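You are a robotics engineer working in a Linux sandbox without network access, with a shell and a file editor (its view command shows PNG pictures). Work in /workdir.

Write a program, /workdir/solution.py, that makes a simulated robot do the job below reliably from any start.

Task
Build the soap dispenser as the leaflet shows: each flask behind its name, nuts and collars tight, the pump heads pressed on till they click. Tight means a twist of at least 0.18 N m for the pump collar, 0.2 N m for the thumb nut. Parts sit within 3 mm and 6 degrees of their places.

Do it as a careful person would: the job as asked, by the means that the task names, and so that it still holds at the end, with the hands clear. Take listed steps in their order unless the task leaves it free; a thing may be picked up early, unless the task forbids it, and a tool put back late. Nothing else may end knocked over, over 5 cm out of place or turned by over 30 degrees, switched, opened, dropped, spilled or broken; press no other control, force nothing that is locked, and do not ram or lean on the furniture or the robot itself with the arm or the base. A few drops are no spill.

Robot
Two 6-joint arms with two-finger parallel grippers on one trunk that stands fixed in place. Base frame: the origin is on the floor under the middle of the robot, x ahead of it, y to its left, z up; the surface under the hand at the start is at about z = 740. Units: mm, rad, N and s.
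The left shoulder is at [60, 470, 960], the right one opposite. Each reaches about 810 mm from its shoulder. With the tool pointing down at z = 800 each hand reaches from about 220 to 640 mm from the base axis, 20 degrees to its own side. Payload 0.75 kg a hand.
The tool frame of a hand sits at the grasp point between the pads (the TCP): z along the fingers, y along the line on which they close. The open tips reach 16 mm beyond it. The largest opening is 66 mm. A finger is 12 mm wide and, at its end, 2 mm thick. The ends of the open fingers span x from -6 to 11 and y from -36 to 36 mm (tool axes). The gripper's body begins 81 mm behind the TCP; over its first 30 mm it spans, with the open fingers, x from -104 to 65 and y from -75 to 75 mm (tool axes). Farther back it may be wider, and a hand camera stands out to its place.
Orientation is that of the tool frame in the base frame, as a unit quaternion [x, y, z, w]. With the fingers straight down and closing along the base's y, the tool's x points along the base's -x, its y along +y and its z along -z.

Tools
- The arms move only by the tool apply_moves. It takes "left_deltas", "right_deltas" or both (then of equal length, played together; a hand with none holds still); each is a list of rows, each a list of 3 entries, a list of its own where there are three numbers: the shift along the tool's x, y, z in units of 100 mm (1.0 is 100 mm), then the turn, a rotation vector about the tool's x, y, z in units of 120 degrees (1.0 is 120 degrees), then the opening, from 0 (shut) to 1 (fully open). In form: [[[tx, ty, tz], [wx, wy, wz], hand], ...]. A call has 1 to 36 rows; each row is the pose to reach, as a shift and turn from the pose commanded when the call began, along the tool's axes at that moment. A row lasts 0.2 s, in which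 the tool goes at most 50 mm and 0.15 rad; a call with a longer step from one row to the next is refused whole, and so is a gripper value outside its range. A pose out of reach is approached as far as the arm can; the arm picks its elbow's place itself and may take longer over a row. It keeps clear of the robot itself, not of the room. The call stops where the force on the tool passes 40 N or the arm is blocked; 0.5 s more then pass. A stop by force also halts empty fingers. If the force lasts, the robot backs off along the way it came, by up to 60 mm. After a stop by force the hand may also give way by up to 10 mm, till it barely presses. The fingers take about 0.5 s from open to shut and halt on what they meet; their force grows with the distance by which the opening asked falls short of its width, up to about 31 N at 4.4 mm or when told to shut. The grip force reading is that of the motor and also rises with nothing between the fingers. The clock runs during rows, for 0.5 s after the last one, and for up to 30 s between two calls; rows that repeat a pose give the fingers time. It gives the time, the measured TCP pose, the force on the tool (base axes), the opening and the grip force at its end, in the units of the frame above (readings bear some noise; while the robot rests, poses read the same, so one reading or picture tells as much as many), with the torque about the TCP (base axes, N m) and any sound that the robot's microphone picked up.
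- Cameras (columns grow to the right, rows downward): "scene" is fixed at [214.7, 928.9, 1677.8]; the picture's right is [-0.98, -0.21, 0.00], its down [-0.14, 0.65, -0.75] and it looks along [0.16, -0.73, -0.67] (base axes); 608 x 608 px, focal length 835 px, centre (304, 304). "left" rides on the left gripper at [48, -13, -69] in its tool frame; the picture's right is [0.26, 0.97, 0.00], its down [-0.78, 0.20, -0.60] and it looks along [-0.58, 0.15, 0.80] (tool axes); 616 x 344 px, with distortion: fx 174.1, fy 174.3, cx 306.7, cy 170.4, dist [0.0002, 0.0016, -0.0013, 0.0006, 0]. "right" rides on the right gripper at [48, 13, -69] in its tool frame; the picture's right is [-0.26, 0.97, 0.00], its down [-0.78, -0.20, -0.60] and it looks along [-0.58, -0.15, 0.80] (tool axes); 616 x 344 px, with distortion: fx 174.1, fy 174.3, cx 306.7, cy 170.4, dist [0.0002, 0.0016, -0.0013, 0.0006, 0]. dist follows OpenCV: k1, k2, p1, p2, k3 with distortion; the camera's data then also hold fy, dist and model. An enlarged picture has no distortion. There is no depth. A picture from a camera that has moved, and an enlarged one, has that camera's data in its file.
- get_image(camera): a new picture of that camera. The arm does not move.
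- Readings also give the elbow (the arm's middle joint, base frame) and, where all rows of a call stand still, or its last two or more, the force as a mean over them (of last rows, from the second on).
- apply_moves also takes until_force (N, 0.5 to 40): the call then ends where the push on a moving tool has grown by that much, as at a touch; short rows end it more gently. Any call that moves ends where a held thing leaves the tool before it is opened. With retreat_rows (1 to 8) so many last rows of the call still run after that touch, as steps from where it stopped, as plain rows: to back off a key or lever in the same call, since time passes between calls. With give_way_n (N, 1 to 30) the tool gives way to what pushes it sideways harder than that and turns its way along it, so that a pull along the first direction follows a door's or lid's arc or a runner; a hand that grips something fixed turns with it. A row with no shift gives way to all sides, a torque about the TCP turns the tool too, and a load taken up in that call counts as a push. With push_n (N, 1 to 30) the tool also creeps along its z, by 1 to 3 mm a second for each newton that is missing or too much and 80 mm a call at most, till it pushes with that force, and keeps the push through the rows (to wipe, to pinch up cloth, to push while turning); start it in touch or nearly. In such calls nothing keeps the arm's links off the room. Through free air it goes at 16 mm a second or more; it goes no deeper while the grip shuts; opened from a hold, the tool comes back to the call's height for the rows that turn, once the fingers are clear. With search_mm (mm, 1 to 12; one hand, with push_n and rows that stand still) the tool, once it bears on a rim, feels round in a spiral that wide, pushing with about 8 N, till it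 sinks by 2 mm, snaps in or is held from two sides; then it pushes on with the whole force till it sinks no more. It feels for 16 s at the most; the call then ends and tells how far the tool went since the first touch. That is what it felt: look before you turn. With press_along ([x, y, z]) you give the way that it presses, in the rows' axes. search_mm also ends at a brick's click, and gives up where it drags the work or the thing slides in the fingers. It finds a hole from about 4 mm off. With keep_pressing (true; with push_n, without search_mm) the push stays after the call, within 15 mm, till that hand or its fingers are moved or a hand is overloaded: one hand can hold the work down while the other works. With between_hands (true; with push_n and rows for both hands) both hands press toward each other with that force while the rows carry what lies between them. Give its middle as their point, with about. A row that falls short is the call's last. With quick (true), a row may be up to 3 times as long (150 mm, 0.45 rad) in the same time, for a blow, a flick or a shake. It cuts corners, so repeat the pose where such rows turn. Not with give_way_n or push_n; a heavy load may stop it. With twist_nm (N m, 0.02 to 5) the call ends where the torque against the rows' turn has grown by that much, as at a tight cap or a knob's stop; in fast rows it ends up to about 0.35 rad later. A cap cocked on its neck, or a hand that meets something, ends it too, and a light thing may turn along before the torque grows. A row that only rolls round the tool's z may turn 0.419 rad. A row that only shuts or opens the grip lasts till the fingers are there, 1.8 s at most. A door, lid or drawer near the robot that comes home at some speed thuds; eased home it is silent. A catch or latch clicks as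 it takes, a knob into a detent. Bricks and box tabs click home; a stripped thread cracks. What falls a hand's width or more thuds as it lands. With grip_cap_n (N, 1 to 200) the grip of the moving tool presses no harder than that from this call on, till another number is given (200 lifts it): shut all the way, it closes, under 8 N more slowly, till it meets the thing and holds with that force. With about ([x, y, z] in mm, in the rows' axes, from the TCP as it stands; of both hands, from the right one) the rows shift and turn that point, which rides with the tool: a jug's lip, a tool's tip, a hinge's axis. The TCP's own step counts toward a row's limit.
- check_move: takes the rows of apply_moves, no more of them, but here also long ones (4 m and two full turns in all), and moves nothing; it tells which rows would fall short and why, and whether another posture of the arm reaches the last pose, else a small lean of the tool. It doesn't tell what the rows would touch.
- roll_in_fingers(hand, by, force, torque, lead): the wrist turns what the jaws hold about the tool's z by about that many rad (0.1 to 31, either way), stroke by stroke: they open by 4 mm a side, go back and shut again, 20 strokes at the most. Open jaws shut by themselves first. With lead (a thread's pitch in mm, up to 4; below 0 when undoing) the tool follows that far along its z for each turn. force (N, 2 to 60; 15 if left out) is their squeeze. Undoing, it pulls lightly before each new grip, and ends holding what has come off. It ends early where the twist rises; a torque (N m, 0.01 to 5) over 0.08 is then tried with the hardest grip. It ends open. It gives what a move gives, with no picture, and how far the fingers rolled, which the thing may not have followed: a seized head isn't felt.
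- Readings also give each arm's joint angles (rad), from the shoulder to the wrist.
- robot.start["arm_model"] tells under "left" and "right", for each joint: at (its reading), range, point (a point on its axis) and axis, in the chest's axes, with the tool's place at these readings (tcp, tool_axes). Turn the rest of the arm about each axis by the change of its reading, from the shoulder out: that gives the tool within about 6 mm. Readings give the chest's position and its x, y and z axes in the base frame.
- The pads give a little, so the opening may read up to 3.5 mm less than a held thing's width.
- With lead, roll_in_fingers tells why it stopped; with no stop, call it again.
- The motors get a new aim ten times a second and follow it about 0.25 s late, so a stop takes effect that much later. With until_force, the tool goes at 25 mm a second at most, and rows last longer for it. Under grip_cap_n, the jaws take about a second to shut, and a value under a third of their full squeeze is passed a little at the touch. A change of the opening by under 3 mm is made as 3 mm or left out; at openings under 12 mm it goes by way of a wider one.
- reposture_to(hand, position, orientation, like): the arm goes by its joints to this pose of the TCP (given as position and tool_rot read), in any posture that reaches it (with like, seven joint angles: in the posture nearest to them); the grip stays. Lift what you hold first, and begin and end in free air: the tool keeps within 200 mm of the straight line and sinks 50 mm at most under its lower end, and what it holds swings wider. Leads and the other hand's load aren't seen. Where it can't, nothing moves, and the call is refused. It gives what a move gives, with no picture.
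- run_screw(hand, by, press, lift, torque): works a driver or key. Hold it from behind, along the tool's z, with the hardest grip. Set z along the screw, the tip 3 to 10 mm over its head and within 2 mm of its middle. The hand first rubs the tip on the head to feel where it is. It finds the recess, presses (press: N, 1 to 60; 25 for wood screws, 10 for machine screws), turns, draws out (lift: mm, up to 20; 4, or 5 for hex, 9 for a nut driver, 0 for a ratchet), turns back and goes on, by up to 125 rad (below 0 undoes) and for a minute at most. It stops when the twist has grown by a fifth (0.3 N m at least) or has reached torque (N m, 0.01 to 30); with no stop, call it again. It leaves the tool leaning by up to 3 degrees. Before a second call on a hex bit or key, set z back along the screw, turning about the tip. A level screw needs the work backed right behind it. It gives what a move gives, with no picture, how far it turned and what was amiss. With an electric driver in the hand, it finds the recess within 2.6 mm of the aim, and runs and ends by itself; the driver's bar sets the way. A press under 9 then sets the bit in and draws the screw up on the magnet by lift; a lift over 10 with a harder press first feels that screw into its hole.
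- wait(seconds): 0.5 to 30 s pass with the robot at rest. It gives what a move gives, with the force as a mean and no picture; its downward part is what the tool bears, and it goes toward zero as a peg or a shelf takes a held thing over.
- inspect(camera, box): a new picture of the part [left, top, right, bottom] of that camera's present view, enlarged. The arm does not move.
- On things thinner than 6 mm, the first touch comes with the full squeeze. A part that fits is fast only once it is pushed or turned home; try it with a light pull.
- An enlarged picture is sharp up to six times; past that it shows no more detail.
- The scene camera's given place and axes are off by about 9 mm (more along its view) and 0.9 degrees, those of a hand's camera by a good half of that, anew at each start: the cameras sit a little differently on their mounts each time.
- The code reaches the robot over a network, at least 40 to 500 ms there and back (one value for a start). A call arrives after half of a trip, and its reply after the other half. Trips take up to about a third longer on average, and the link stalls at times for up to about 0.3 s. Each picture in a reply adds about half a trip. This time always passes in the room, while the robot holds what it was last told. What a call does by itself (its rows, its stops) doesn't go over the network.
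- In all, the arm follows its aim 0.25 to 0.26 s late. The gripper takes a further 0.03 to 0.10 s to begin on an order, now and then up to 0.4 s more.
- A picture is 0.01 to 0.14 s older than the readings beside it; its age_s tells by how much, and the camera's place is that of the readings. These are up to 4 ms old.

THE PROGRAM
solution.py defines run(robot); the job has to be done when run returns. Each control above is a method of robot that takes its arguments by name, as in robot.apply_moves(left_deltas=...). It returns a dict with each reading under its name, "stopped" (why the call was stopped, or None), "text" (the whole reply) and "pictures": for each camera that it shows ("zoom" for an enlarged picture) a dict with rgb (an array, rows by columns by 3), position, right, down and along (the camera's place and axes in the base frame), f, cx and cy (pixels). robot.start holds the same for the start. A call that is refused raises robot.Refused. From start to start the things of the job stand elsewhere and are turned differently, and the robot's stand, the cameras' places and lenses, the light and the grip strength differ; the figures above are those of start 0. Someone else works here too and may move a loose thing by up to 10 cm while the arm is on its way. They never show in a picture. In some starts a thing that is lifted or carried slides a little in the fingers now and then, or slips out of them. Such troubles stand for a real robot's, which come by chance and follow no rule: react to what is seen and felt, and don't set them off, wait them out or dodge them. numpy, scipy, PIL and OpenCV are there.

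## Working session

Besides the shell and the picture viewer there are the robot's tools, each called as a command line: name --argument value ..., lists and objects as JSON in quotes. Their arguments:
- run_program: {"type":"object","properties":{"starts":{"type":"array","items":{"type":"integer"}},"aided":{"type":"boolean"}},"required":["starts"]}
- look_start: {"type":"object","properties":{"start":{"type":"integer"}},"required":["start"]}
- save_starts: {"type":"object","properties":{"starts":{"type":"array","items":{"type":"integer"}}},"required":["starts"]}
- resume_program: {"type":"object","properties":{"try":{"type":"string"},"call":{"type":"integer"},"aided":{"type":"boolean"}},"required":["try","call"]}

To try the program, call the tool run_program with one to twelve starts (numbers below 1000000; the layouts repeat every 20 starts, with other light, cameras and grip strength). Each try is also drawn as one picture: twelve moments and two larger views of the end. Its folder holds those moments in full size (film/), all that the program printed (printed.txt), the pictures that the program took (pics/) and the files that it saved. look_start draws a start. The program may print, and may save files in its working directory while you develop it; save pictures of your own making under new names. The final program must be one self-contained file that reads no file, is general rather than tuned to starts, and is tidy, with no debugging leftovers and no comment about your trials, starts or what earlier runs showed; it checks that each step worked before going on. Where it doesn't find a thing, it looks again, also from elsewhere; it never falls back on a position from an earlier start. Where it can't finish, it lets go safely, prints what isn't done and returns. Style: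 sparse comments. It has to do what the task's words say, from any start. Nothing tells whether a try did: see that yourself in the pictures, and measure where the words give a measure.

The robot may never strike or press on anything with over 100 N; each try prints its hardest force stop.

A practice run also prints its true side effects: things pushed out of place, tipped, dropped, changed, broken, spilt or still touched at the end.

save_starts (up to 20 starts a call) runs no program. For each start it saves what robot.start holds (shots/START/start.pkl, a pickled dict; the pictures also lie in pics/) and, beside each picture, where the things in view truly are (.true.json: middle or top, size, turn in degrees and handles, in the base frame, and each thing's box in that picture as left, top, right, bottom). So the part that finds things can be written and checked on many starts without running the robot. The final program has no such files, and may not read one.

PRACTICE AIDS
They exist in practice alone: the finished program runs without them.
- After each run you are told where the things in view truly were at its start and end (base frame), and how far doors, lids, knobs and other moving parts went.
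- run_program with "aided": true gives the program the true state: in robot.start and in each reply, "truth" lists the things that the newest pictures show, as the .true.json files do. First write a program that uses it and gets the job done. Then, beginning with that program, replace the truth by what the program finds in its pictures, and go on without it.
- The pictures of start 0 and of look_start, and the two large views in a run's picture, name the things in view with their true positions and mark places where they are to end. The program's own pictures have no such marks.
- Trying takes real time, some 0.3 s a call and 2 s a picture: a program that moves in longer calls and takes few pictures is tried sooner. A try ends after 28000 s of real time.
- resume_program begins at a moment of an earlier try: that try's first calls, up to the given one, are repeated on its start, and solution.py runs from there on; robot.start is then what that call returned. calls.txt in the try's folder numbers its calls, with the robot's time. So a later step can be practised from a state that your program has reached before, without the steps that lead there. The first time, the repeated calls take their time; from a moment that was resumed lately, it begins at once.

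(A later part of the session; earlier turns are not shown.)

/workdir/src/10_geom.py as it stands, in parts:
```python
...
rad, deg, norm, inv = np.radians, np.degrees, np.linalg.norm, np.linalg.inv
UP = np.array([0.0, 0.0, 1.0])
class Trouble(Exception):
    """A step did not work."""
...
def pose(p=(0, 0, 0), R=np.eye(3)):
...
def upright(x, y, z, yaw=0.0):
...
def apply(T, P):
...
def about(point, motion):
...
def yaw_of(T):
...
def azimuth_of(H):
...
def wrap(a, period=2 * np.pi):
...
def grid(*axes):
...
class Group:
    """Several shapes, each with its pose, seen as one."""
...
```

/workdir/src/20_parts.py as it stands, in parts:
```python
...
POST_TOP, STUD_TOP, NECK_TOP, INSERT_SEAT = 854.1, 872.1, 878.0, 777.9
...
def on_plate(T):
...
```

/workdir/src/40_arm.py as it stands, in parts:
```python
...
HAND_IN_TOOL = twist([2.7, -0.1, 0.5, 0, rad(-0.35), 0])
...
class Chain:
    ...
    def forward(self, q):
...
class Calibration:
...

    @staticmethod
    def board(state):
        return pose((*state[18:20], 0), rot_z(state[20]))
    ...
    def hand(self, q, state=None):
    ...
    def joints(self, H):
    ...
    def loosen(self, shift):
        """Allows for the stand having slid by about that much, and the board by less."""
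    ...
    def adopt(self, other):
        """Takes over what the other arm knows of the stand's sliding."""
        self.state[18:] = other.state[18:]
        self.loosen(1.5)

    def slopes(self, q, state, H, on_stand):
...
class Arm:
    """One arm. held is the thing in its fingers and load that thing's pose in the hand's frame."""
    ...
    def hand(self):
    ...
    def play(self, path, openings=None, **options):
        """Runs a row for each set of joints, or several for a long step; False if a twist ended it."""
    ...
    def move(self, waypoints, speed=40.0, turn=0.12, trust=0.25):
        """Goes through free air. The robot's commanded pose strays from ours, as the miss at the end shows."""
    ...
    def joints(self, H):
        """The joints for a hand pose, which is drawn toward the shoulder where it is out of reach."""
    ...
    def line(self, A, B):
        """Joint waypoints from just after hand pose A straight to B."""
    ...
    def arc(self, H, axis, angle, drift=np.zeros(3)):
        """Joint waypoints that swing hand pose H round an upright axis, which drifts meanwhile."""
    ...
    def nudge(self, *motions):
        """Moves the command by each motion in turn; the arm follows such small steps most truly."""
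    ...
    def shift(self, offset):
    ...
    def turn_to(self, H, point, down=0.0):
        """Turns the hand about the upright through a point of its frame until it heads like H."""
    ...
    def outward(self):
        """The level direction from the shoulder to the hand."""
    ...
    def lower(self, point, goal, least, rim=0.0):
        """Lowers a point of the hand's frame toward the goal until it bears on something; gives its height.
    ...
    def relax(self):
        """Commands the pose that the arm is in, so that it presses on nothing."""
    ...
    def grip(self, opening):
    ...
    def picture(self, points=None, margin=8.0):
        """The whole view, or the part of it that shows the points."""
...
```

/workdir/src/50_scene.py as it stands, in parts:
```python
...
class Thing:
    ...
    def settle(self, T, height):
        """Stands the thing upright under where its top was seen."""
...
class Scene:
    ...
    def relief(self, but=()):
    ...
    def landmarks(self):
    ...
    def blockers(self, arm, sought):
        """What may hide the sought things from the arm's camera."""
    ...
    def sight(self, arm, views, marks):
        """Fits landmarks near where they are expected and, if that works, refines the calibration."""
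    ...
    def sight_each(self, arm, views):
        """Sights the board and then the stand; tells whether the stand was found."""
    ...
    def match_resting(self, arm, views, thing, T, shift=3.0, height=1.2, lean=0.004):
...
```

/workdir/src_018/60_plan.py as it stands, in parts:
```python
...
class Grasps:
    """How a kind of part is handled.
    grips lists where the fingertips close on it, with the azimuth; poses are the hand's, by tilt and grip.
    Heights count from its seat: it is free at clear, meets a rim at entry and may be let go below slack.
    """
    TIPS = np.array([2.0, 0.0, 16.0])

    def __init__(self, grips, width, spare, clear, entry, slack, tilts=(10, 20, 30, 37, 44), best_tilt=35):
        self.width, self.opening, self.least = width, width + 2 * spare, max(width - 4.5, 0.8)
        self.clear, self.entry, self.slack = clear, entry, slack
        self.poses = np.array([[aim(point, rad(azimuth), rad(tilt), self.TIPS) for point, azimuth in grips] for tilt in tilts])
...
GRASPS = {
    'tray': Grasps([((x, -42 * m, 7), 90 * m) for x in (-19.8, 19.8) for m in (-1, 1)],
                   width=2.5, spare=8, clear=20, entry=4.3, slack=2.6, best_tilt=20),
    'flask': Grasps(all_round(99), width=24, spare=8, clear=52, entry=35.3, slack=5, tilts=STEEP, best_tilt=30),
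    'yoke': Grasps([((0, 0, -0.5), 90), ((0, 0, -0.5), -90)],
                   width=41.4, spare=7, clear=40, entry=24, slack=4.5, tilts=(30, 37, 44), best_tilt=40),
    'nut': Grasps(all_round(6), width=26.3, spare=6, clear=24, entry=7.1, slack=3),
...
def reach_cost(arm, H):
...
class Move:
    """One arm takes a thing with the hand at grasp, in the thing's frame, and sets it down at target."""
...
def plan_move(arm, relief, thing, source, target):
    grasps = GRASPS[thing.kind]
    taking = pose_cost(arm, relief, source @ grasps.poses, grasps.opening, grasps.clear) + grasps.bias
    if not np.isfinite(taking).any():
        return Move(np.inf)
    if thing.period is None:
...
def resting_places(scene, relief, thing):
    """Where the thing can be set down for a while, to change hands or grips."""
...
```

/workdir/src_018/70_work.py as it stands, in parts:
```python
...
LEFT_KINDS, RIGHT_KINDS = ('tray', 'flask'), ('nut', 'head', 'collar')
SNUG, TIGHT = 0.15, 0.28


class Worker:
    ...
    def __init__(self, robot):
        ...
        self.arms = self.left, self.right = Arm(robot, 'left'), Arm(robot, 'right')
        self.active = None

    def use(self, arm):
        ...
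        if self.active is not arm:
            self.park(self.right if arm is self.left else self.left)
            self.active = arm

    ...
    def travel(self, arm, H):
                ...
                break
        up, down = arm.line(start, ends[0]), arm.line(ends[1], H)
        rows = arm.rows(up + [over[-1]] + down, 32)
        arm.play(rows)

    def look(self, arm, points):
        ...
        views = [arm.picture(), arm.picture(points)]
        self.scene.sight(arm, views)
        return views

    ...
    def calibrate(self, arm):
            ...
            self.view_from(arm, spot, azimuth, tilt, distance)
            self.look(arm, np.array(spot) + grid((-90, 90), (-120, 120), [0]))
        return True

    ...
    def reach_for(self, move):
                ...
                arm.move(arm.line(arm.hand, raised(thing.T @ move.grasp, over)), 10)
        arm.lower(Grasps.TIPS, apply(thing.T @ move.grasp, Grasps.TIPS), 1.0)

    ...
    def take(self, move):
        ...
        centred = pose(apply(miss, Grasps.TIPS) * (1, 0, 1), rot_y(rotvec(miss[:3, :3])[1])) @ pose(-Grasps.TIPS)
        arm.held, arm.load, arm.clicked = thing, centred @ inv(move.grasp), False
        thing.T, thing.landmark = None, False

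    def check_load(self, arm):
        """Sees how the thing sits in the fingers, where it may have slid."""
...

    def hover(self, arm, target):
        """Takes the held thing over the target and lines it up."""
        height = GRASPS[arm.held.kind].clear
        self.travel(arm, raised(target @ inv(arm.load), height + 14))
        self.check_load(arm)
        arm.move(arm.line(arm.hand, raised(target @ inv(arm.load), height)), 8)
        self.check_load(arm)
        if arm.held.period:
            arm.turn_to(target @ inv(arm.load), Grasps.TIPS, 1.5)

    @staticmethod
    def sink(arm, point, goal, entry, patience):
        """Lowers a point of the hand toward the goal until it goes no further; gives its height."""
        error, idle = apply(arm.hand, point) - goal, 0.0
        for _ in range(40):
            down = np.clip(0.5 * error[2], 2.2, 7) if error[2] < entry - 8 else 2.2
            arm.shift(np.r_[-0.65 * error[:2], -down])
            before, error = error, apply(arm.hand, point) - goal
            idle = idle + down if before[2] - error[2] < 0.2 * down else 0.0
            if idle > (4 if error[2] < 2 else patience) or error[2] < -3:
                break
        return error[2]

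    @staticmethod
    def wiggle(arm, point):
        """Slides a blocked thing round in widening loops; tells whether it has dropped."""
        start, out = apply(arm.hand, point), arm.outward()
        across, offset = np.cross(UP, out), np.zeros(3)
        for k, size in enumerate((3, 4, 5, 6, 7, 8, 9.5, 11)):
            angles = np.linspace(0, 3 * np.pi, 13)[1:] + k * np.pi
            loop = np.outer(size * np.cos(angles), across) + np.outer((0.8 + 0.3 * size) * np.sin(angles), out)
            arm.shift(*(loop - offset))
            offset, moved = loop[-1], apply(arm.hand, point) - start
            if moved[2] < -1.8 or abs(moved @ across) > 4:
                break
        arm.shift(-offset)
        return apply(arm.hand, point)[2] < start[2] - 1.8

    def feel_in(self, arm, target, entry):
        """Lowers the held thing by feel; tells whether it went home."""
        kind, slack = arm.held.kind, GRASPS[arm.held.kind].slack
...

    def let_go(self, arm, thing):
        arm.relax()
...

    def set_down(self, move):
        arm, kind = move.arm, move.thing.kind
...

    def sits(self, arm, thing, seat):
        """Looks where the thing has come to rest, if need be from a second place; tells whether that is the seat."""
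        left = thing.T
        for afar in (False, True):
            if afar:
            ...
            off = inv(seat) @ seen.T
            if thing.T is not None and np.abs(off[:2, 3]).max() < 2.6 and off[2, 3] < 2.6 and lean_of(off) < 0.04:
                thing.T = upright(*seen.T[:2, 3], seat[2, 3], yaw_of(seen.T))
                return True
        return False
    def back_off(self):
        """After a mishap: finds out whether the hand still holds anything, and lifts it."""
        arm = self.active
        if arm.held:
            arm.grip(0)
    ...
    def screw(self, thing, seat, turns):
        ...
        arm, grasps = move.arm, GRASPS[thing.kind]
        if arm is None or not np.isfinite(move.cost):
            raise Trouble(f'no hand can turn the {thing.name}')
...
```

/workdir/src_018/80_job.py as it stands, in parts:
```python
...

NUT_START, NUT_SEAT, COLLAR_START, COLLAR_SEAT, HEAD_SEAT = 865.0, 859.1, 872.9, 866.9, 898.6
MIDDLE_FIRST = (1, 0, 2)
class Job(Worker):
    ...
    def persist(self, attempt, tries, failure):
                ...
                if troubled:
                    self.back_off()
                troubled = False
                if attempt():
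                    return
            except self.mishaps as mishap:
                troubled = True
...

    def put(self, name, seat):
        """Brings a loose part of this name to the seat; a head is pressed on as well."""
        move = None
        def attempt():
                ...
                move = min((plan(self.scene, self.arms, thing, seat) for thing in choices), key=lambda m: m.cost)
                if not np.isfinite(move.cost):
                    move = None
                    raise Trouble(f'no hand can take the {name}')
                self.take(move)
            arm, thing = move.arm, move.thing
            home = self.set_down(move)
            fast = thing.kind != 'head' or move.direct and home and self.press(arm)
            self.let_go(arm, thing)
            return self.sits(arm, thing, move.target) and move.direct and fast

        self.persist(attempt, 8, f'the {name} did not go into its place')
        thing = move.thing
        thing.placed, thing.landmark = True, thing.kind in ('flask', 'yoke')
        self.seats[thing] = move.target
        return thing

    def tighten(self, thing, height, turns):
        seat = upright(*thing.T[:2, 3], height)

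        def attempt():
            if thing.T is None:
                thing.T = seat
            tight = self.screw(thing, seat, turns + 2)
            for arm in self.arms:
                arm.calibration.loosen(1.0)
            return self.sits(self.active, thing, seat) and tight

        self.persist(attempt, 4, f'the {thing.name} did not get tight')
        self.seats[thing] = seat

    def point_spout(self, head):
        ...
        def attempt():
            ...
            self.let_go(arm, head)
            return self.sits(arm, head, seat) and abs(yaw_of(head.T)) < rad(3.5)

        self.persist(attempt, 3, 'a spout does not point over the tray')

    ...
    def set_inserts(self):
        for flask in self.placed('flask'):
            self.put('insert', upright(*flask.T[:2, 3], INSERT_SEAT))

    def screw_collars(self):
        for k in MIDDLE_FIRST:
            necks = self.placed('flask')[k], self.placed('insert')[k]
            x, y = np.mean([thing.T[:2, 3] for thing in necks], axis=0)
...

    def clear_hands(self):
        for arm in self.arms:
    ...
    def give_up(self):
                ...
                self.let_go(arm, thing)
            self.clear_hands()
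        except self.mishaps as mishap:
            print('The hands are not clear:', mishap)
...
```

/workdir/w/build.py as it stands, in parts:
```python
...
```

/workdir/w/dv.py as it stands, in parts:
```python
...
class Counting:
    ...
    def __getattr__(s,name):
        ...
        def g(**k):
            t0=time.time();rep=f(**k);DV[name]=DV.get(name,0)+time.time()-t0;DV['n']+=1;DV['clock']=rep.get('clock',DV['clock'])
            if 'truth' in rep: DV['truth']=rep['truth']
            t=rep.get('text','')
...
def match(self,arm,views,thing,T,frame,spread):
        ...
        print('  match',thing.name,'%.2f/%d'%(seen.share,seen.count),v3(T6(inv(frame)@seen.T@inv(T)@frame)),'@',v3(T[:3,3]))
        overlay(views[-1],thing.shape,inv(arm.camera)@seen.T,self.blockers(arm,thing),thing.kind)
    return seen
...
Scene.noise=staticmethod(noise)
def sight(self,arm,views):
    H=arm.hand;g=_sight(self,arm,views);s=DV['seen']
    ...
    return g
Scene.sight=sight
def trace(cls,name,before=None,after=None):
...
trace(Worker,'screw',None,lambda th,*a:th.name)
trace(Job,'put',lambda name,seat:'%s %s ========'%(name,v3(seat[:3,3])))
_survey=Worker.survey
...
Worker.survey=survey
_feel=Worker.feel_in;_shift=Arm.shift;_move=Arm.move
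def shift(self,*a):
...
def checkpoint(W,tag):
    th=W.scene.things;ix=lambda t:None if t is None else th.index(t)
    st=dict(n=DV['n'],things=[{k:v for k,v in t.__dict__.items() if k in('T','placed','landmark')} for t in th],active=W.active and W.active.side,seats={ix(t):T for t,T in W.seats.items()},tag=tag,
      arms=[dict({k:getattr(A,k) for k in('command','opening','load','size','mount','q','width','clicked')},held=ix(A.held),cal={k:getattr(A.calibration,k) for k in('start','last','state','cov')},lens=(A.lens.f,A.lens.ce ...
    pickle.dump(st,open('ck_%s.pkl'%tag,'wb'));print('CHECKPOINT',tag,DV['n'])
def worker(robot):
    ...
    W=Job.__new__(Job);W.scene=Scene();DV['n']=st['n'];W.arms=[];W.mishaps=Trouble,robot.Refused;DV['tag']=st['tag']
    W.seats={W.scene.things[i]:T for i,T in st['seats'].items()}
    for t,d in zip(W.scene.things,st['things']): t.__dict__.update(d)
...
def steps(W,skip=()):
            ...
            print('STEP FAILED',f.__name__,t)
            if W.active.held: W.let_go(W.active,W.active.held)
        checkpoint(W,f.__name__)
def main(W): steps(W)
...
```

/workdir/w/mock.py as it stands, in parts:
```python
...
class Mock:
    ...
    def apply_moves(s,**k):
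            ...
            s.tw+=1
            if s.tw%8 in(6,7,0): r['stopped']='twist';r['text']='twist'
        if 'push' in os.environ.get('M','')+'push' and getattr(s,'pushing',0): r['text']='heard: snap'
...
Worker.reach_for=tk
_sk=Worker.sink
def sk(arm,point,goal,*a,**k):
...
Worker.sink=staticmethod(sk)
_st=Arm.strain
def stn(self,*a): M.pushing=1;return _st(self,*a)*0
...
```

```bash
cd /workdir && ls runs | tail -20 | tr '\n' ' '; cat w/seg.sh w/ev.sh w/fe.py; f=$(ls -d runs/018*45); grep -E "stroke|screw|reach_for (nut|collar)" $f/out.txt | cut -c1-130 | sed -n 1,75p
```

```text
017_start0 017_start12 017_start13 017_start16 017_start4 017_start6 018_start40 018_start41 018_start42 018_start43 018_start44 018_start45 018_start46 018_start47 018_start48 018_start49 018_start50 018_start51 019_start43 020_start43 #!/bin/bash
# lines of a run's log between two calls
awk -v a=$2 -v b=$3 '{if (match($0,/^\[[0-9]+ /)) {n=substr($0,2,RLENGTH-2)+0; p=1} else p=0; if (p && n>=a && n<=b) print}' runs/$1/out.txt | grep -vE "torque grew|stops so far" | cut -c1-${4:-400}
#!/bin/bash
# events of a run
for d in runs/$1_start*; do echo "== $d"; grep -E "Trying again|STEP FAILED|Traceback|END|TEXT|sits -> False|feel [a-z]* False|sight [a-z]* False" $d/out.txt | grep -vE "heard: snap|torque grew|stops so far" | cut -c1-${2:-110} | head -${3:-30}; done
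import glob,re,sys
run,kind=sys.argv[1:3]
for f in sorted(glob.glob('runs/%s_*/out.txt'%run)):
    L=open(f).read().split('\n');side=''
    for i,l in enumerate(L):
        if 'reach_for' in l and 'cost' in l: side=l.split(' cost')[0].split()[-1][0]+l.split('tilt ')[1].split()[0];direct='direct True' in l
        if 'pose err' in l: pe=l.split('pose err')[1].split()
        if 'feel '+kind in l and direct:
            seg=l.split(' rot')[0].split('|')[1:]
            z=[('w' if s[0]=='w' else '')+'%.0f'%float(s.split()[2]) for s in seg]
            print(f.split('start')[1][:-8],l.split()[0][1:],side,'az',pe[-1],'lean',pe[3],pe[4],l.split()[4][0],' '.join(z[int(sys.argv[3]) if len(sys.argv)>3 else 0:]))
[353 333s] reach_for nut right cost 2.7 direct False tilt 30 az -120 at -194.0 -264.7 752.0
[382 365s] reach_for nut left cost 0.1 direct True tilt 37 az -70 at -191.2 -130.4 752.0
[417 400s] reach_for nut left cost 3.7 direct True tilt 37 az -0 at 0.6 110.1 865.0
[428 413s]   stroke 0.15 True 79 tips -0.2 109.9 870.7 F -13.6 6.2 1.3 T [-0.1, -0.05, 0.12] 24.1
[432 422s]   stroke 0.15 True 80 tips 0.2 109.7 872.2 F -13.2 6.8 2.2 T [0.13, -0.12, 0.15] 24.1
[436 429s]   stroke 0.15 True 80 tips 0.4 109.2 872.7 F -15.7 8.0 2.8 T [0.12, -0.12, 0.11] 24.1
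[440 438s]   stroke 0.15 True 80 tips 0.6 108.6 872.7 F -14.2 7.0 3.4 T [0.03, -0.12, 0.11] 24.1
[444 446s]   stroke 0.15 True 80 tips 0.4 109.3 871.0 F -13.1 5.9 0.7 T [0.04, -0.21, 0.1] 24.1
[448 453s]   stroke 0.15 True 80 tips 0.6 108.5 871.9 F -12.1 7.6 0.9 T [0.02, -0.21, 0.11] 24.1
[452 462s]   stroke 0.15 True 80 tips 0.5 109.9 871.3 F -5.2 2.9 2.6 T [0.06, 0.24, 0.08] 24.8
[456 469s]   stroke 0.15 True 80 tips 0.7 110.1 871.7 F -16.0 7.8 3.1 T [-0.02, -0.16, 0.13] 25.1
[460 477s]   stroke 0.15 True 80 tips 0.7 110.3 871.2 F -15.8 7.8 3.0 T [0.12, -0.15, 0.09] 24.1
[464 485s]   stroke 0.15 True 80 tips 0.9 109.6 871.0 F -12.6 6.2 2.6 T [0.11, -0.2, 0.14] 24.1
[468 493s]   stroke 0.15 True 80 tips 1.2 108.6 869.8 F -11.5 4.6 1.7 T [0.09, -0.25, 0.11] 24.1
[472 500s]   stroke 0.15 True 80 tips 1.1 109.5 870.5 F -14.9 7.0 3.2 T [0.11, -0.07, 0.11] 24.4
[476 508s]   stroke 0.15 True 80 tips 1.2 109.6 871.4 F -16.2 8.2 3.4 T [0.08, -0.15, 0.12] 24.8
[480 515s]   stroke 0.15 True 80 tips 1.3 110.3 870.6 F -17.8 9.2 4.6 T [0.11, -0.16, 0.11] 23.8
[484 524s]   stroke 0.15 True 80 tips 1.4 109.2 869.8 F -13.7 6.7 2.7 T [-0.04, -0.15, 0.08] 24.1
[488 531s]   stroke 0.15 True 80 tips 1.6 108.8 869.5 F -15.1 7.7 3.2 T [0.1, -0.15, 0.16] 24.1
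[492 539s]   stroke 0.15 True 80 tips 1.5 108.8 869.7 F -14.2 7.3 2.2 T [0.04, -0.13, 0.08] 24.1
[496 547s]   stroke 0.15 True 80 tips 1.5 110.1 869.4 F -12.8 5.4 3.0 T [0.12, -0.18, 0.1] 24.1
[500 554s]   stroke 0.15 True 80 tips 1.8 108.3 869.6 F -12.0 5.5 2.1 T [0.07, -0.16, 0.09] 24.1
[504 562s]   stroke 0.15 True 80 tips 1.9 108.5 868.9 F -15.7 7.5 1.0 T [0.07, -0.17, 0.1] 24.1
[508 570s]   stroke 0.15 True 80 tips 2.1 109.2 868.0 F -12.9 4.9 2.3 T [0.07, -0.13, 0.08] 24.4
[512 577s]   stroke 0.15 True 80 tips 2.3 109.5 868.5 F -14.4 7.1 3.6 T [0.09, -0.21, 0.11] 25.1
[516 586s]   stroke 0.15 True 80 tips 2.2 108.6 867.8 F -13.5 6.0 1.3 T [0.15, 0.02, 0.1] 24.1
[520 594s]   stroke 0.15 True 80 tips 2.3 110.3 868.0 F -15.5 9.3 2.7 T [0.12, -0.16, 0.11] 23.8
[524 602s]   stroke 0.15 True 80 tips 2.3 110.6 867.6 F -15.3 8.2 3.2 T [0.03, -0.18, 0.14] 23.8
[528 609s]   stroke 0.15 True 80 tips 2.5 108.3 867.2 F -12.0 5.7 1.4 T [0.11, -0.23, 0.08] 24.1
[532 617s]   stroke 0.15 True 80 tips 2.9 107.9 867.0 F -8.9 3.8 1.9 T [0.11, -0.03, 0.17] 24.1
[536 624s]   stroke 0.15 True 80 tips 2.9 108.3 867.0 F -12.0 6.0 1.6 T [0.1, -0.11, 0.07] 24.1
[540 631s]   stroke 0.15 False 40 tips 3.0 108.2 866.5 F 3.8 -1.4 3.3 T [-0.02, 0.13, -0.25] 24.1
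[545 637s]   stroke 0.28 False 8 tips 3.5 108.4 870.3 F -4.7 4.9 -2.2 T [-0.11, -0.09, -0.17] 23.8
[548 640s] screw -> True nut
[554 647s] reach_for nut right cost 0.1 direct True tilt 30 az -160 at -186.5 -187.5 752.0
[593 700s] reach_for nut right cost 2.8 direct True tilt 30 az 100 at -0.6 -111.2 865.0
[603 714s]   stroke 0.15 True 109 tips -0.3 -110.1 869.5 F -12.5 -9.6 2.9 T [0.18, 0.01, 0.12] 24.8
[607 724s]   stroke 0.15 True 111 tips 1.8 -110.3 870.7 F -12.9 -10.9 3.8 T [0.21, 0.06, 0.17] 24.1
[611 734s]   stroke 0.15 True 111 tips 0.1 -109.9 869.6 F -15.4 -11.5 4.3 T [0.19, -0.06, 0.13] 24.1
[615 743s]   stroke 0.15 True 110 tips 0.1 -109.7 869.8 F -12.2 -11.2 3.2 T [0.17, 0.09, 0.14] 24.1
[619 753s]   stroke 0.15 True 110 tips 1.0 -109.6 869.6 F -12.1 -10.7 3.6 T [0.22, 0.06, 0.12] 24.1
[623 764s]   stroke 0.15 True 110 tips 1.4 -109.7 869.2 F -11.8 -10.5 4.6 T [0.23, 0.06, 0.12] 24.1
[627 773s]   stroke 0.15 True 110 tips 1.2 -109.6 868.1 F -12.2 -10.2 3.4 T [0.22, 0.1, 0.1] 24.1
[631 783s]   stroke 0.15 True 110 tips 1.7 -109.4 868.9 F -13.1 -9.6 5.6 T [0.12, 0.09, 0.17] 24.1
[635 793s]   stroke 0.15 True 111 tips 2.2 -109.5 868.3 F -13.3 -10.5 3.6 T [0.21, 0.01, 0.11] 24.1
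[639 803s]   stroke 0.15 True 110 tips 2.7 -109.3 868.5 F -13.4 -10.6 4.7 T [0.15, 0.09, 0.15] 24.1
[643 813s]   stroke 0.15 True 110 tips 3.6 -109.4 868.2 F -12.7 -11.3 6.4 T [0.13, -0.05, 0.14] 24.1
[647 823s]   stroke 0.15 True 110 tips 3.0 -109.2 867.2 F -14.6 -11.1 5.1 T [0.11, 0.01, 0.1] 24.1
[651 834s]   stroke 0.15 True 110 tips 3.5 -109.0 867.2 F -13.3 -10.7 5.5 T [0.16, 0.11, 0.16] 24.1
[655 844s]   stroke 0.15 True 110 tips 3.9 -109.0 865.9 F -12.8 -11.3 4.7 T [0.14, 0.14, 0.15] 24.1
[659 854s]   stroke 0.15 True 110 tips 3.7 -108.9 866.3 F -15.1 -11.9 5.3 T [0.13, -0.15, 0.17] 24.1
[663 864s]   stroke 0.15 True 110 tips 5.2 -108.8 866.1 F -12.8 -10.3 4.0 T [0.16, -0.03, 0.13] 24.1
[667 874s]   stroke 0.15 True 110 tips 5.6 -108.9 866.0 F -15.2 -12.7 5.4 T [0.22, 0.12, 0.14] 24.1
[671 883s]   stroke 0.15 True 110 tips 7.4 -108.9 865.3 F -12.1 -10.2 3.9 T [0.15, 0.12, 0.11] 24.1
[675 893s]   stroke 0.15 True 110 tips 8.0 -108.9 865.0 F -12.5 -11.1 4.6 T [0.19, -0.06, 0.14] 24.1
[679 904s]   stroke 0.15 False 96 tips 9.3 -108.7 865.0 F 4.9 5.2 3.6 T [-0.19, 0.17, -0.43] 24.1
[684 914s]   stroke 0.28 False 29 tips 7.7 -104.2 867.8 F 0.8 0.3 0.0 T [0.07, 0.02, -0.24] 24.1
[687 917s] screw -> True nut
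[692 920s] reach_for nut right cost 2.8 direct True tilt 30 az 100 at 7.7 -109.5 860.3
[704 931s]   stroke 0.15 False 2 tips 6.5 -107.8 865.1 F -10.2 -3.0 -2.8 T [-0.03, -0.01, -0.23] 24.8
[709 940s]   stroke 0.28 False 32 tips 8.2 -104.3 869.4 F 2.9 1.5 0.5 T [0.03, 0.04, -0.16] 24.1
[712 942s] screw -> True nut
[714 942s] CHECKPOINT screw_nuts 714
[1278 1297s] reach_for collar right cost 0.9 direct True tilt 37 az -50 at -49.3 -242.4 752.0
[1357 1396s] reach_for collar right cost 5.3 direct True tilt 44 az 80 at 0.7 -0.3 872.9
[1368 1408s]   stroke 0.15 True 70 tips 0.1 1.6 877.8 F -7.5 -8.5 5.4 T [-0.04, 0.0, 0.09] 31.0
[1372 1417s]   stroke 0.15 True 69 tips -4.1 1.8 872.0 F -8.7 -9.9 2.6 T [0.14, 0.01, 0.11] 30.4
[1376 1425s]   stroke 0.15 True 69 tips -5.6 1.6 871.4 F -8.4 -8.0 2.4 T [0.14, 0.06, 0.14] 30.4
[1380 1432s]   stroke 0.15 True 69 tips -4.7 1.5 871.0 F -9.3 -9.8 1.4 T [0.12, 0.04, 0.13] 30.4
[1384 1440s]   stroke 0.15 True 69 tips -5.2 1.9 871.2 F -8.4 -7.9 2.7 T [0.19, 0.0, 0.13] 30.4
[1388 1448s]   stroke 0.15 True 69 tips -6.0 1.3 870.9 F -9.2 -9.4 3.1 T [0.17, 0.04, 0.15] 29.7
[1392 1456s]   stroke 0.15 True 69 tips -5.5 1.2 870.1 F -13.2 -12.6 4.6 T [0.14, 0.08, 0.12] 30.0
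[1396 1465s]   stroke 0.15 True 69 tips -4.9 1.1 869.1 F -7.9 -8.7 2.0 T [0.12, 0.01, 0.13] 30.4
[1400 1474s]   stroke 0.15 True 70 tips -4.9 1.8 869.1 F -13.6 -12.0 5.1 T [0.16, 0.08, 0.06] 30.0
[1404 1482s]   stroke 0.15 True 70 tips -5.5 1.8 867.8 F -12.8 -11.7 3.4 T [0.23, 0.07, 0.11] 29.7
```

```bash
cd /workdir && cat > /tmp/e1.py <<'EOF'
exec(open('/workdir/w/ed.py').read())
f='src/60_plan.py'
sub(f,"""    Heights count from its seat: it is free at clear, meets a rim at entry and may be let go below slack.
""","""    Heights count from its seat: it is free at clear, meets a rim at entry and may be let go below slack.
    play is how far to the side of the seat it may come to rest.
""")
sub(f,"clear, entry, slack, tilts=(10, 20, 30, 37, 44), best_tilt=35):","clear, entry, slack, play=4.5, tilts=(10, 20, 30, 37, 44), best_tilt=35):")
sub(f,"self.clear, self.entry, self.slack = clear, entry, slack","self.clear, self.entry, self.slack, self.play = clear, entry, slack, play")
sub(f,"entry=4.3, slack=2.6, best_tilt=20","entry=4.3, slack=2.6, play=2.6, best_tilt=20")
sub(f,"entry=35.3, slack=5, tilts","entry=35.3, slack=5, play=2.6, tilts")
sub(f,"entry=24, slack=4.5, tilts","entry=24, slack=7, play=2.6, tilts")

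f='src/70_work.py'
sub(f,"SNUG, TIGHT = 0.15, 0.28\n","SNUG, TIGHT = 0.15, (0.28, 0.28, 0.25, 0.25, 0.22)\n")
sub(f,"        self.active = None\n","        self.active, self.stand_seen = None, False\n")
sub(f,"""            self.park(self.right if arm is self.left else self.left)
""","""            other = self.right if arm is self.left else self.left
            self.park(other)
            arm.calibration.adopt(other.calibration)
""")
sub(f,"""        up, down = arm.line(start, ends[0]), arm.line(ends[1], H)
        rows = arm.rows(up + [over[-1]] + down, 32)
        arm.play(rows)
""","""        arm.move(arm.line(start, ends[0]) + [over[-1]] + arm.line(ends[1], H), 32)
""")
sub(f,"        self.scene.sight(arm, views)\n","        self.stand_seen = self.scene.sight_each(arm, views)\n")
sub(f,"""            self.look(arm, np.array(spot) + grid((-90, 90), (-120, 120), [0]))
""","""            views = [arm.picture(), arm.picture(np.array(spot) + grid((-90, 90), (-120, 120), [0]))]
            scene.sight(arm, views, scene.landmarks())
""")
sub(f,"apply(thing.T @ move.grasp, Grasps.TIPS), 1.0)","apply(thing.T @ move.grasp, Grasps.TIPS), 1.4)")
sub(f,"""        grasps = GRASPS[thing.kind]
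        arm.grip(0)
""","""        grasps = GRASPS[thing.kind]
        arm.calibration.loosen(0.6)
        arm.grip(0)
""")
sub(f,"""centred @ inv(move.grasp), False
""","""centred @ inv(move.grasp), False
        if not on_plate(thing.T):
            thing.origin = inv(self.scene.board.T) @ thing.T
""")
cut(f,"    def hover(self","    def let_go(",'''    def hover(self, arm, target):
        """Takes the held thing over the target and lines it up; where it hides the stand, looks from aside first."""
        def over(back, up):
            return pose((-back, 0, GRASPS[arm.held.kind].clear + up)) @ target @ inv(arm.load)

        self.travel(arm, over(55 * (arm.held.kind == 'yoke' and on_plate(target)), 14))
        self.check_load(arm)
        if on_plate(target) and not self.stand_seen:
            arm.move(arm.line(arm.hand, over(70, 25)), 15)
            self.check_load(arm)
        arm.move(arm.line(arm.hand, over(0, 10)) + [arm.joints(over(0, 0))], 8)
        self.check_load(arm)
        if arm.held.period:
            arm.turn_to(target @ inv(arm.load), Grasps.TIPS, 1.5)

    def centre_on(self, arm, hosts, target):
        """The target, moved onto the tops of the parts that take the held thing, as they stand now."""
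        views = [arm.picture(apply(hosts[0].T, hosts[0].top) + grid((-12, 12), (-12, 12), (-35, 0)))]
        for host in hosts:
            seen = self.scene.match_resting(arm, views, host, host.T, 1.2, 0.5)
            if seen.share > 0.7 and seen.count > 30:
                host.settle(seen.T, host.T[2, 3])
        x, y = np.average([host.T[:2, 3] for host in hosts], axis=0, weights=(2, 1)[:len(hosts)])
        return upright(x, y, target[2, 3], yaw_of(target))

    @staticmethod
    def wiggle(arm, point, size):
        """Slides a blocked thing round in a spiral, outward and back; tells whether it has dropped."""
        start, out = apply(arm.hand, point), arm.outward()
        turn = np.linspace(0, 8 * np.pi, 33)[1:, None]
        swell = np.sin(turn / 8)
        offsets = swell * (size * np.cos(turn) * np.cross(UP, out) + (0.8 + 0.3 * size) * np.sin(turn) * out)
        yaws = swell * rad(0.27 * size) * np.sin(0.6 * turn)
        arm.nudge(*about(start, upright(*offsets.T, *yaws.T)))
        return apply(arm.hand, point)[2] < start[2] - 1.8

    def feel_in(self, arm, target, entry):
        """Lowers the held thing by feel; tells whether it went home."""
        kind, slack = arm.held.kind, GRASPS[arm.held.kind].slack
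        lead = apply(inv(arm.load), Grasps.TIPS) * (1, 1, 0) if kind == 'tray' else 70 * UP * (kind == 'insert')
        point, goal = apply(arm.load, lead), apply(target, lead)
        # The tray goes in with its gripped corner well inside the rails and is then drawn against them.
        corner = np.sign(goal - target[:3, 3]) * (1, 1, 0) * (kind == 'tray' and entry > 0)
        aimed = goal - 1.2 * corner
        arm.calibration.loosen(1.5)
        height = arm.lower(point, aimed, -3, entry)
        for size in (4, 6.5, 9.5):
            if entry and slack < height < entry + 6:
                if self.wiggle(arm, point, size):
                    height = arm.lower(point, aimed, -3, entry)
                else:
                    arm.shift(0.65 * (aimed - apply(arm.hand, point)) * (1, 1, 0))
        if height < slack and corner.any():
            for _ in range(5):
                arm.shift(0.55 * (goal + 3 * corner - apply(arm.hand, point)) * (1, 1, 0) - 0.5 * UP)
        return height < slack

''')
cut(f,"    def set_down(","    def sits(",'''    def set_down(self, move, hosts=()):
        """Tries the target and places close round it until the held thing goes home; a head has to click."""
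        arm, kind, fitted = move.arm, move.thing.kind, on_plate(move.target)
        entry = GRASPS[kind].entry if fitted or kind == 'insert' else 0
        for x, y in (0, 0), (0, 0), (1.4, 0), (-1.4, 0), (0, 1.4), (0, -1.4):
            self.hover(arm, move.target)
            if hosts and move.direct:
                move.target = self.centre_on(arm, hosts, move.target)
            if self.feel_in(arm, pose((x, y, 0)) @ move.target, entry):
                if kind != 'head' or not fitted or self.press(arm):
                    return True
        return False

    def put_back(self, arm):
        """Sets the held thing down where it came from or, if that is out of reach, at another free place."""
        thing, scene = arm.held, self.scene
        places = np.array([scene.board.T @ thing.origin] + resting_places(scene, scene.relief(), thing))
        place = places[np.isfinite(reach_cost(arm, places @ inv(arm.load))).argmax()]
        self.set_down(Move(0, thing, arm, inv(arm.load), place))
        self.let_go(arm, thing)
        self.sits(arm, thing, place)

''')
sub(f,"        left = thing.T\n","        left, play = thing.T, GRASPS[thing.kind].play\n")
sub(f,"np.abs(off[:2, 3]).max() < 2.6 and","np.abs(off[:2, 3]).max() < play and")
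sub(f,"                thing.T = upright(*seen.T[:2, 3], seat[2, 3], yaw_of(seen.T))\n                return True","                thing.settle(seen.T, seat[2, 3])\n                return True")
cut(f,"        if arm is None or not np.isfinite(move.cost):","    @staticmethod\n    def press",'''        if not np.isfinite(move.cost):
            raise Trouble(f'no hand can turn the {thing.name}')
        thing.T = pose(thing.T[:3, 3])
        self.reach_for(move)
        home, dip, turned, slips = thing.T[:2, 3], 3.0, 0.0, None
        while turned < 2 * np.pi * turns:
            self.clasp(arm, thing)
            H, axis, snug = arm.hand, thing.T[:3, 3], slips is not None
            angle, pace, limit = (min(stroke, 0.8), 0.05, TIGHT[min(slips, 4)]) if snug else (stroke, 0.14, SNUG)
            path = arm.arc(H, axis, -angle, np.r_[(home - axis[:2]).clip(-4, 4), -dip])
            stopped = not arm.play(arm.rows(path, turn=pace), twist_nm=limit)
            if stopped and snug:
                break
            angle = wrap(azimuth_of(thing.T @ move.grasp) - azimuth_of(arm.hand))
            turned += max(angle, 0.3)
            slips = slips + 1 if snug else 0 if stopped else None
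            dip = np.clip(dip + 0.7 * (arm.hand - H)[2, 3], 2, 7)
            if stopped:
                arm.relax()
            arm.grip(grasps.opening)
            turned_grasp = about(axis, upright(0, 0, 0, -angle)) @ thing.T @ move.grasp
            arm.move(arm.arc(turned_grasp, axis, angle), turn=0.14, trust=0.6)
            seen = self.scene.match_resting(arm, [arm.picture(apply(thing.T, thing.skin))], thing, thing.T, 1.0, 2.0)
            if seen.share > 0.6:
                thing.T = pose(seen.T[:3, 3])
        self.let_go(arm, thing)
        return turned < 2 * np.pi * turns

''')

f='src/40_arm.py'
sub(f,"""        self.state[18:] = other.state[18:]
        self.loosen(1.5)
""","""        if other.state[18:].any():
            self.state[18:] = other.state[18:]
            self.loosen(1.5)
""")

f='src/80_job.py'
sub(f,"866.9, 898.6","866.9, 898.2")
sub(f,'''    def put(self, name, seat):
        """Brings a loose part of this name to the seat; a head is pressed on as well."""''','''    def put(self, name, seat, *hosts):
        """Brings a loose part of this name to the seat, which lies on the hosts; a head is pressed on as well."""''')
cut(f,"            home = self.set_down(move)","        self.persist(attempt, 8",'''            if not self.set_down(move, hosts):
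                self.put_back(arm)
                return False
            self.let_go(arm, thing)
            return (self.sits(arm, thing, move.target) or thing.kind == 'head') and move.direct

''')
sub(f,"""            for arm in self.arms:
                arm.calibration.loosen(1.0)
""","")
sub(f,"""            return self.sits(arm, head, seat) and abs(yaw_of(head.T)) < rad(3.5)
""","""            self.sits(arm, head, seat)
            return head.T is not None and abs(yaw_of(head.T)) < rad(3.5)
""")
sub(f,"self.put('insert', upright(*flask.T[:2, 3], INSERT_SEAT))","self.put('insert', upright(*flask.T[:2, 3], INSERT_SEAT), flask)")
cut(f,"            necks = self.placed('flask')","    def clear_hands",'''            flask, insert = self.placed('flask')[k], self.placed('insert')[k]
            self.tighten(self.put('collar', upright(*flask.T[:2, 3], COLLAR_START), insert, flask), COLLAR_SEAT, 3)

    def press_heads(self):
        for k in MIDDLE_FIRST:
            insert, collar = self.placed('insert')[k], self.placed('collar')[k]
            self.point_spout(self.put('head', upright(*collar.T[:2, 3], HEAD_SEAT), insert, collar))

''')
cut(f,"        arm = self.active\n        try:","            self.clear_hands()\n        except",'''        try:
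            self.back_off()
            if self.active.held:
                self.put_back(self.active)
''')
EOF
python3 /tmp/e1.py && python3 w/build.py && sed -n 28,75p src/80_job.py
```

```text
        raise Trouble(failure)

    def put(self, name, seat, *hosts):
        """Brings a loose part of this name to the seat, which lies on the hosts; a head is pressed on as well."""
        move = None

        def attempt():
            nonlocal move
            if not self.active.held:
                choices = [move.thing] if move and move.thing.T is not None else self.find(name)
                move = min((plan(self.scene, self.arms, thing, seat) for thing in choices), key=lambda m: m.cost)
                if not np.isfinite(move.cost):
                    move = None
                    raise Trouble(f'no hand can take the {name}')
                self.take(move)
            arm, thing = move.arm, move.thing
            if not self.set_down(move, hosts):
                self.put_back(arm)
                return False
            self.let_go(arm, thing)
            return (self.sits(arm, thing, move.target) or thing.kind == 'head') and move.direct

        self.persist(attempt, 8, f'the {name} did not go into its place')
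        thing = move.thing
        thing.placed, thing.landmark = True, thing.kind in ('flask', 'yoke')
        self.seats[thing] = move.target
        return thing

    def tighten(self, thing, height, turns):
        seat = upright(*thing.T[:2, 3], height)

        def attempt():
            if thing.T is None:
                thing.T = seat
            tight = self.screw(thing, seat, turns + 2)
            return self.sits(self.active, thing, seat) and tight

        self.persist(attempt, 4, f'the {thing.name} did not get tight')
        self.seats[thing] = seat

    def point_spout(self, head):
        """Turns a head that does not point over the tray."""
        seat = self.seats[head]

        def attempt():
            if head.T is None:
                head.T = seat
            elif abs(yaw_of(head.T)) < rad(2.5):
```

```bash
cd /workdir && cat > /tmp/e2.py <<'EOF'
exec(open('/workdir/w/ed.py').read())
f='src/70_work.py'
sub(f,"SNUG, TIGHT = 0.15, (0.28, 0.28, 0.25, 0.25, 0.22)\n","SNUG, TIGHT, BARELY_TIGHT = 0.15, 0.28, 0.22\n")
cut(f,"        home, dip, turned, slips","            arm.move(arm.arc(turned_grasp",'''        home, dip, turned, snug, slips = thing.T[:2, 3], 3.0, 0.0, False, 0
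        while turned < 2 * np.pi * turns:
            self.clasp(arm, thing)
            H, axis, tight = arm.hand, thing.T[:3, 3], max(TIGHT - 0.03 * slips, BARELY_TIGHT)
            angle, pace, limit = (min(stroke, 0.8), 0.05, tight) if snug else (stroke, 0.14, SNUG)
            # Each stroke bears down a little and draws the stand back to where it was.
            path = arm.arc(H, axis, -angle, np.r_[(home - axis[:2]).clip(-4, 4), -dip])
            stopped = not arm.play(arm.rows(path, turn=pace), twist_nm=limit)
            if stopped and snug:
                break
            angle = wrap(azimuth_of(thing.T @ move.grasp) - azimuth_of(arm.hand))
            dip = np.clip(dip + 0.7 * (arm.hand - H)[2, 3], 3, 7)
            if stopped:
                arm.relax()
            else:
                slips = slips + 1 if snug else 0
            turned, snug = turned + max(angle, 0.3), stopped
            arm.grip(grasps.opening)
            turned_grasp = about(axis, upright(0, 0, 0, -angle)) @ thing.T @ move.grasp
''')
f='w/dv.py'
sub(f,"self.blockers(arm,thing),thing.kind)","self.blockers(arm,[thing]),thing.kind)")
cut(f,"def sight(self","Scene.sight=sight",'''def sight(self,arm,views,marks):
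    H=arm.hand;lo=arm.calibration.loose;g=_sight(self,arm,views,marks);s=DV['seen'];st=self.stand in marks;c=arm.calibration.state
    print('  sight',arm.side,g,'SB'[not st]+'L'*int(lo and st),'%.2f/%d'%(s.share,s.count),v3(apply(arm.hand,(0,0,30))-apply(H,(0,0,30))),'|',v3(T6(arm.hand@inv(H))[3:]),('| slid '+v3([c[18],c[19],deg(c[20])]))*st)
    if not g and st and s.count>60: overlay(views[0],Group([(m.shape,m.T) for m in marks]),s.T,self.blockers(arm,marks),'bad')
    return g
''')
cut(f,"_feel=Worker.feel_in","def feel_in(",'''_feel=Worker.feel_in;_nudge=Arm.nudge;_play=Arm.play
def nudge(self,*a):
    _nudge(self,*a)
    if DV.get('feel') is not None: DV['tr']+='|'+'w'*(len(a)>1)+v3(apply(self.hand,DV['feel'][1])-DV['feel'][0])+' f%.0f'%self.push
Arm.nudge=nudge
def play(self,*a,**k):
    a0=azimuth_of(self.hand);p0=apply(self.hand,Grasps.TIPS);r=_play(self,*a,**k)
    if 'twist_nm' in k: print('  stroke %.2f'%k['twist_nm'],r,'%.0f'%deg(wrap(a0-azimuth_of(self.hand))),'tips',v3(p0),'>',v3(apply(self.hand,Grasps.TIPS)-p0),ft(self),self.width)
    return r
Arm.play=play
trace(Worker,'put_back',lambda A:'TEXT')
_centre=Worker.centre_on
def centre_on(self,arm,hosts,target):
    T=_centre(self,arm,hosts,target);print('  centre',v3((T-target)[:2,3]));return T
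Worker.centre_on=centre_on
''')
sub(f,"in('T','placed','landmark')} for t in th],","in('T','placed','landmark','origin')} for t in th],board=W.scene.board.T,")
sub(f,"'width','clicked')","'width','clicked','push')")
sub(f,"    W.seats={W","    W.scene.board.T=W.scene.rack.T=st['board'];W.stand_seen=False\n    W.seats={W")
sub(f,"            if 'truth' in rep:","            if DV['clock']>2600: raise RuntimeError('sim time cap')\n            if 'truth' in rep:")
sub(f,"            if W.active.held: W.let_go(W.active,W.active.held)\n","            W.give_up();return\n")
f='w/mock.py'
sub(f,"r['text']='twist'","r['text']='torque grew'")
cut(f,"_sk=Worker.sink","_st=Arm.strain",'''_sk=Arm.lower
def sk(arm,point,goal,least,*a,**k):
    M.k=getattr(M,'k',0)+1;blk=8*(least<0 and os.environ.get('BLOCK')==arm.held.kind and M.k%16<9)
    M.floor=lambda T:goal[2]+blk-apply(T@HAND_IN_TOOL,point)[2]
    try: return _sk(arm,point,goal,least,*a,**k)
    finally: M.floor=None;M.cmd[arm.side]=arm.chain.forward(arm.q);arm.command=arm.q.copy()
Arm.lower=sk
''')
EOF
python3 /tmp/e2.py && python3 w/build.py w/dv.py && BLOCK=head timeout 550 python3 w/mock.py 3 4; grep -cE "put_back" /tmp/mock/out.txt; grep -E "Trying|FAILED" /tmp/mock/out.txt | head
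```

```text
[364 435s] Traceback (most recent call last):
  File "solution.py", line 1810, in run
  File "solution.py", line 1808, in main
  File "solution.py", line 1803, in steps
  File "solution.py", line 1643, in set_inserts
  File "solution.py", line 1738, in g
TypeError: <lambda>() takes 2 positional arguments but 3 were given

[364 435s] END real 4 moves 0 pics 0
  File "solution.py", line 1738, in g
TypeError: <lambda>() takes 2 positional arguments but 3 were given

[364 435s] END real 4 moves 0 pics 0
sim 435 s, cpu 4 s
0
```

```bash
cd /workdir && sed -i "s/trace(Job,'put',lambda name,seat:/trace(Job,'put',lambda name,seat,*h:/" w/dv.py && python3 w/build.py w/dv.py && BLOCK=head timeout 550 python3 w/mock.py 3 4; grep -cE "put_back" /tmp/mock/out.txt; grep -E "Trying|FAILED" /tmp/mock/out.txt | head; grep -E "feel (head|insert|flask|nut)" /tmp/mock/out.txt | cut -c1-330 | sed -n '1p;4p;7p;12,14p'
```

```text
[1383 1634s] CHECKPOINT press_heads 1383
[1384 1638s]    TEXT heard: snap
[1384 1638s] CHECKPOINT clear_hands 1384
[1384 1638s] END real 28 moves 0 pics 0
sim 1638 s, cpu 28 s
1
[77 90s]   feel flask True |0.4 0.8 43.3 f0|0.1 0.3 39.7 f0|0.0 0.1 37.5 f0|0.0 0.0 35.3 f0|0.0 0.0 33.1 f0|0.0 0.0 30.9 f0|0.0 0.0 28.7 f0|0.0 0.0 26.5 f0|0.0 0.0 19.5 f0|0.0 0.0 12.5 f0|0.0 0.0 6.3 f0|0.0 0.0 3.1 f0|0.0 0.0 0.9 f0|0.0 0.0 0.0 f0|0.0 0.0 0.0 f0|0.0 0.0 0.0 f0 rot 0.0 0.1 -0.0
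[226 245s]   feel nut True |-0.6 -0.5 14.0 f0|-0.2 -0.2 10.9 f0|-0.1 -0.1 8.7 f0|-0.0 -0.0 6.5 f0|-0.0 -0.0 4.3 f0|-0.0 -0.0 2.1 f0|-0.0 -0.0 0.0 f0|-0.0 -0.0 0.0 f0|-0.0 -0.0 0.0 f0 rot -0.2 -0.1 -0.4
[449 512s]   feel insert True |-0.5 -0.9 98.4 f0|-0.2 -0.3 86.4 f0|-0.1 -0.1 74.4 f0|-0.0 -0.0 62.4 f0|-0.0 -0.0 50.5 f0|-0.0 -0.0 44.0 f0|-0.0 -0.0 40.4 f0|-0.0 -0.0 38.2 f0|-0.0 -0.0 36.0 f0|-0.0 -0.0 33.8 f0|-0.0 -0.0 31.6 f0|-0.0 -0.0 29.4 f0|-0.0 -0.0 27.2 f0|-0.0 -0.0 20.2 f0|-0.0 -0.0 13.2 f0|-0.0 -0.0 6.6 f0|-0.0 -0.0 3.
[955 1126s]   feel head False |-0.5 0.1 17.5 f0|-0.2 0.0 14.3 f0|-0.1 0.0 12.1 f0|-0.0 0.0 9.9 f0|-0.0 0.0 8.0 f0|-0.0 0.0 8.0 f0|-0.0 0.0 8.0 f0|-0.0 0.0 8.0 f0|-0.0 0.0 8.0 f0|-0.0 0.0 8.0 f0|-0.0 0.0 8.0 f0|-0.0 0.0 8.0 f0|-0.0 0.0 8.0 f0|-0.0 0.0 8.0 f0|-0.0 0.0 8.0 f0|-0.0 0.0 8.0 f0|w-0.0 0.0 8.0 f0|-0.0 0.0 8.0 f0|w-0.0 0
[984 1168s]   feel head False |0.8 0.4 17.5 f0|0.3 0.1 14.3 f0|0.1 0.1 12.1 f0|0.0 0.0 9.9 f0|0.0 0.0 8.0 f0|0.0 0.0 8.0 f0|0.0 0.0 8.0 f0|0.0 0.0 8.0 f0|0.0 0.0 8.0 f0|0.0 0.0 8.0 f0|0.0 0.0 8.0 f0|0.0 0.0 8.0 f0|0.0 0.0 8.0 f0|0.0 0.0 8.0 f0|0.0 0.0 8.0 f0|0.0 0.0 8.0 f0|w0.0 0.0 8.0 f0|0.0 0.0 8.0 f0|w0.0 0.0 8.0 f0|0.0 0.0 8
[1002 1181s]   feel head True |-0.3 -0.8 17.5 f0|-0.1 -0.3 14.3 f0|-0.0 -0.1 12.1 f0|-0.0 -0.0 9.9 f0|-0.0 -0.0 7.7 f0|-0.0 -0.0 5.5 f0|-0.0 -0.0 3.3 f0|-0.0 -0.0 1.1 f0|-0.0 -0.0 0.0 f0|-0.0 -0.0 -0.0 f0|-0.0 -0.0 -0.0 f0 rot -0.2 0.0 -0.2
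```

```bash
cd /workdir && cat w/lib.py | head -60; ls runs/018_start45 | head -5; ls runs/018_start45/pics | head; ls runs/018_start45/pics | wc -l; ls runs/018_start45/*.pkl; df -h /workdir | tail -1
```

```text
# dev helpers on top of the program's sources
import sys,pickle,time,glob,os,json
sys.path.insert(0,'/workdir/w')
for f in sorted(glob.glob('/workdir/src/*.py')): exec(compile(open(f).read(),f,'exec'))
from mont import mont
np.set_printoptions(precision=2,suppress=True,linewidth=200)
def draw(view,items,others=(),gain=0.7):
    im=(255*(view.rgb[:,:,::-1]/255.)**gain).astype('uint8').copy()
    for k,(s,T) in enumerate(items):
        P,D,n=seen_edges(s,T,[(a,b,-.25) for a,b in items if a is not s or b is not T]+list(others))
        keep,uv,nn=view.outline(apply(T,P),D@T[:3,:3].T,n,4)
        for u,v in np.round(uv).astype(int): im[v,u]=(0,0,255);im[v,u+1]=(0,0,255)
    return im
def truth0(start):
    T={}
    for c in ['scene','left','right']:
        for t in json.load(open(f'/workdir/shots/{start%20}/pics/000_{c}.true.json'))['things']: T[(t['name'],tuple(t['centre']))]=t
    return list(T.values())
KIND={'locking yoke':'yoke','thumb nut':'nut','pump collar':'collar','pump head':'head','pump insert':'insert','drip tray':'tray'}
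def board0(tr):
    y=[a for a in tr if a['name']=='locking yoke'][0]
    R=rot_z(rad(y['yaw']+90));return pose(np.array(y['centre'])*[1,1,0]+R@[205.3,0,0],R)
def parts0(tr,B):
    return [(KIND.get(t['name'],'flask'),inv(B)@upright(t['centre'][0],t['centre'][1],t['foot_top_z'][0],rad(t['yaw']+90))@pose([10.6*(t['name']=='pump head'),0,0])) for t in tr]
def plot(series,title='',size=(300,240),lines=False,lim=None):
    W,H=size;im=np.full((H,W,3),255,np.uint8);X=np.concatenate([s[0] for s in series]);Y=np.concatenate([s[1] for s in series])
    x0,x1,y0,y1=lim or (X.min(),X.max()+1e-9,Y.min(),Y.max()+1e-9)
    px=lambda x,y:(int(8+(x-x0)/(x1-x0)*(W-16)),int(H-16-(y-y0)/(y1-y0)*(H-34)))
    cv2.line(im,px(x0,0),px(x1,0),(200,200,200));cv2.line(im,px(0,y0),px(0,y1),(200,200,200))
    for (x,y),c in zip(series,[(200,0,0),(0,0,220),(0,150,0),(150,0,150),(0,150,200),(0,0,0)]*3):
        P=[px(a,b) for a,b in zip(x,y)]
        for p in P: cv2.circle(im,p,2,c,-1)
        if lines: cv2.polylines(im,[np.array(P)],False,c)
    cv2.putText(im,f'{title} y {y0:.2f}..{y1:.2f}',(20,12),0,.42,(0,0,0));cv2.putText(im,f'x {x0:.2f}..{x1:.2f}',(20,H-3),0,.42,(0,0,0));cv2.rectangle(im,(0,0),(W-1,H-1),(0,0,0));return im
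class FakeArm:
    def __init__(s,side):
        s.side=side;s.chain=Chain(side);s.calibration=Calibration(s.chain,pose((520,40,0)));s.held=None
    hand=Arm.hand;camera=Arm.camera
    def load(s,r): s.q=r['q'];s.width=r['width'];s.mount=r['mount'];V=[View(p) for p in r['pics']];s.whole=V[0];return V
def named0(start):
    tr=truth0(start);B=board0(tr)
    return [(t['name'],k,T) for t,(k,T) in zip(tr,parts0(tr,B))]
def surveys():
    for run in sorted(glob.glob('/workdir/runs/01[23]_*')):
        yield int(run.split('start')[1]),pickle.load(open(run+'/log.pkl','rb'))
calls.log
calls.txt
ck_find_stand.pkl
ck_screw_nuts.pkl
ck_set_flasks.pkl
0
runs/018_start45/ck_find_stand.pkl
runs/018_start45/ck_screw_nuts.pkl
runs/018_start45/ck_set_flasks.pkl
runs/018_start45/ck_set_inserts.pkl
runs/018_start45/ck_set_tray.pkl
runs/018_start45/ck_set_yoke.pkl
/dev/vda        252G  1.9G   80G   3% /ls: cannot access 'runs/018_start45/pics': No such file or directory
ls: cannot access 'runs/018_start45/pics': No such file or directory
```

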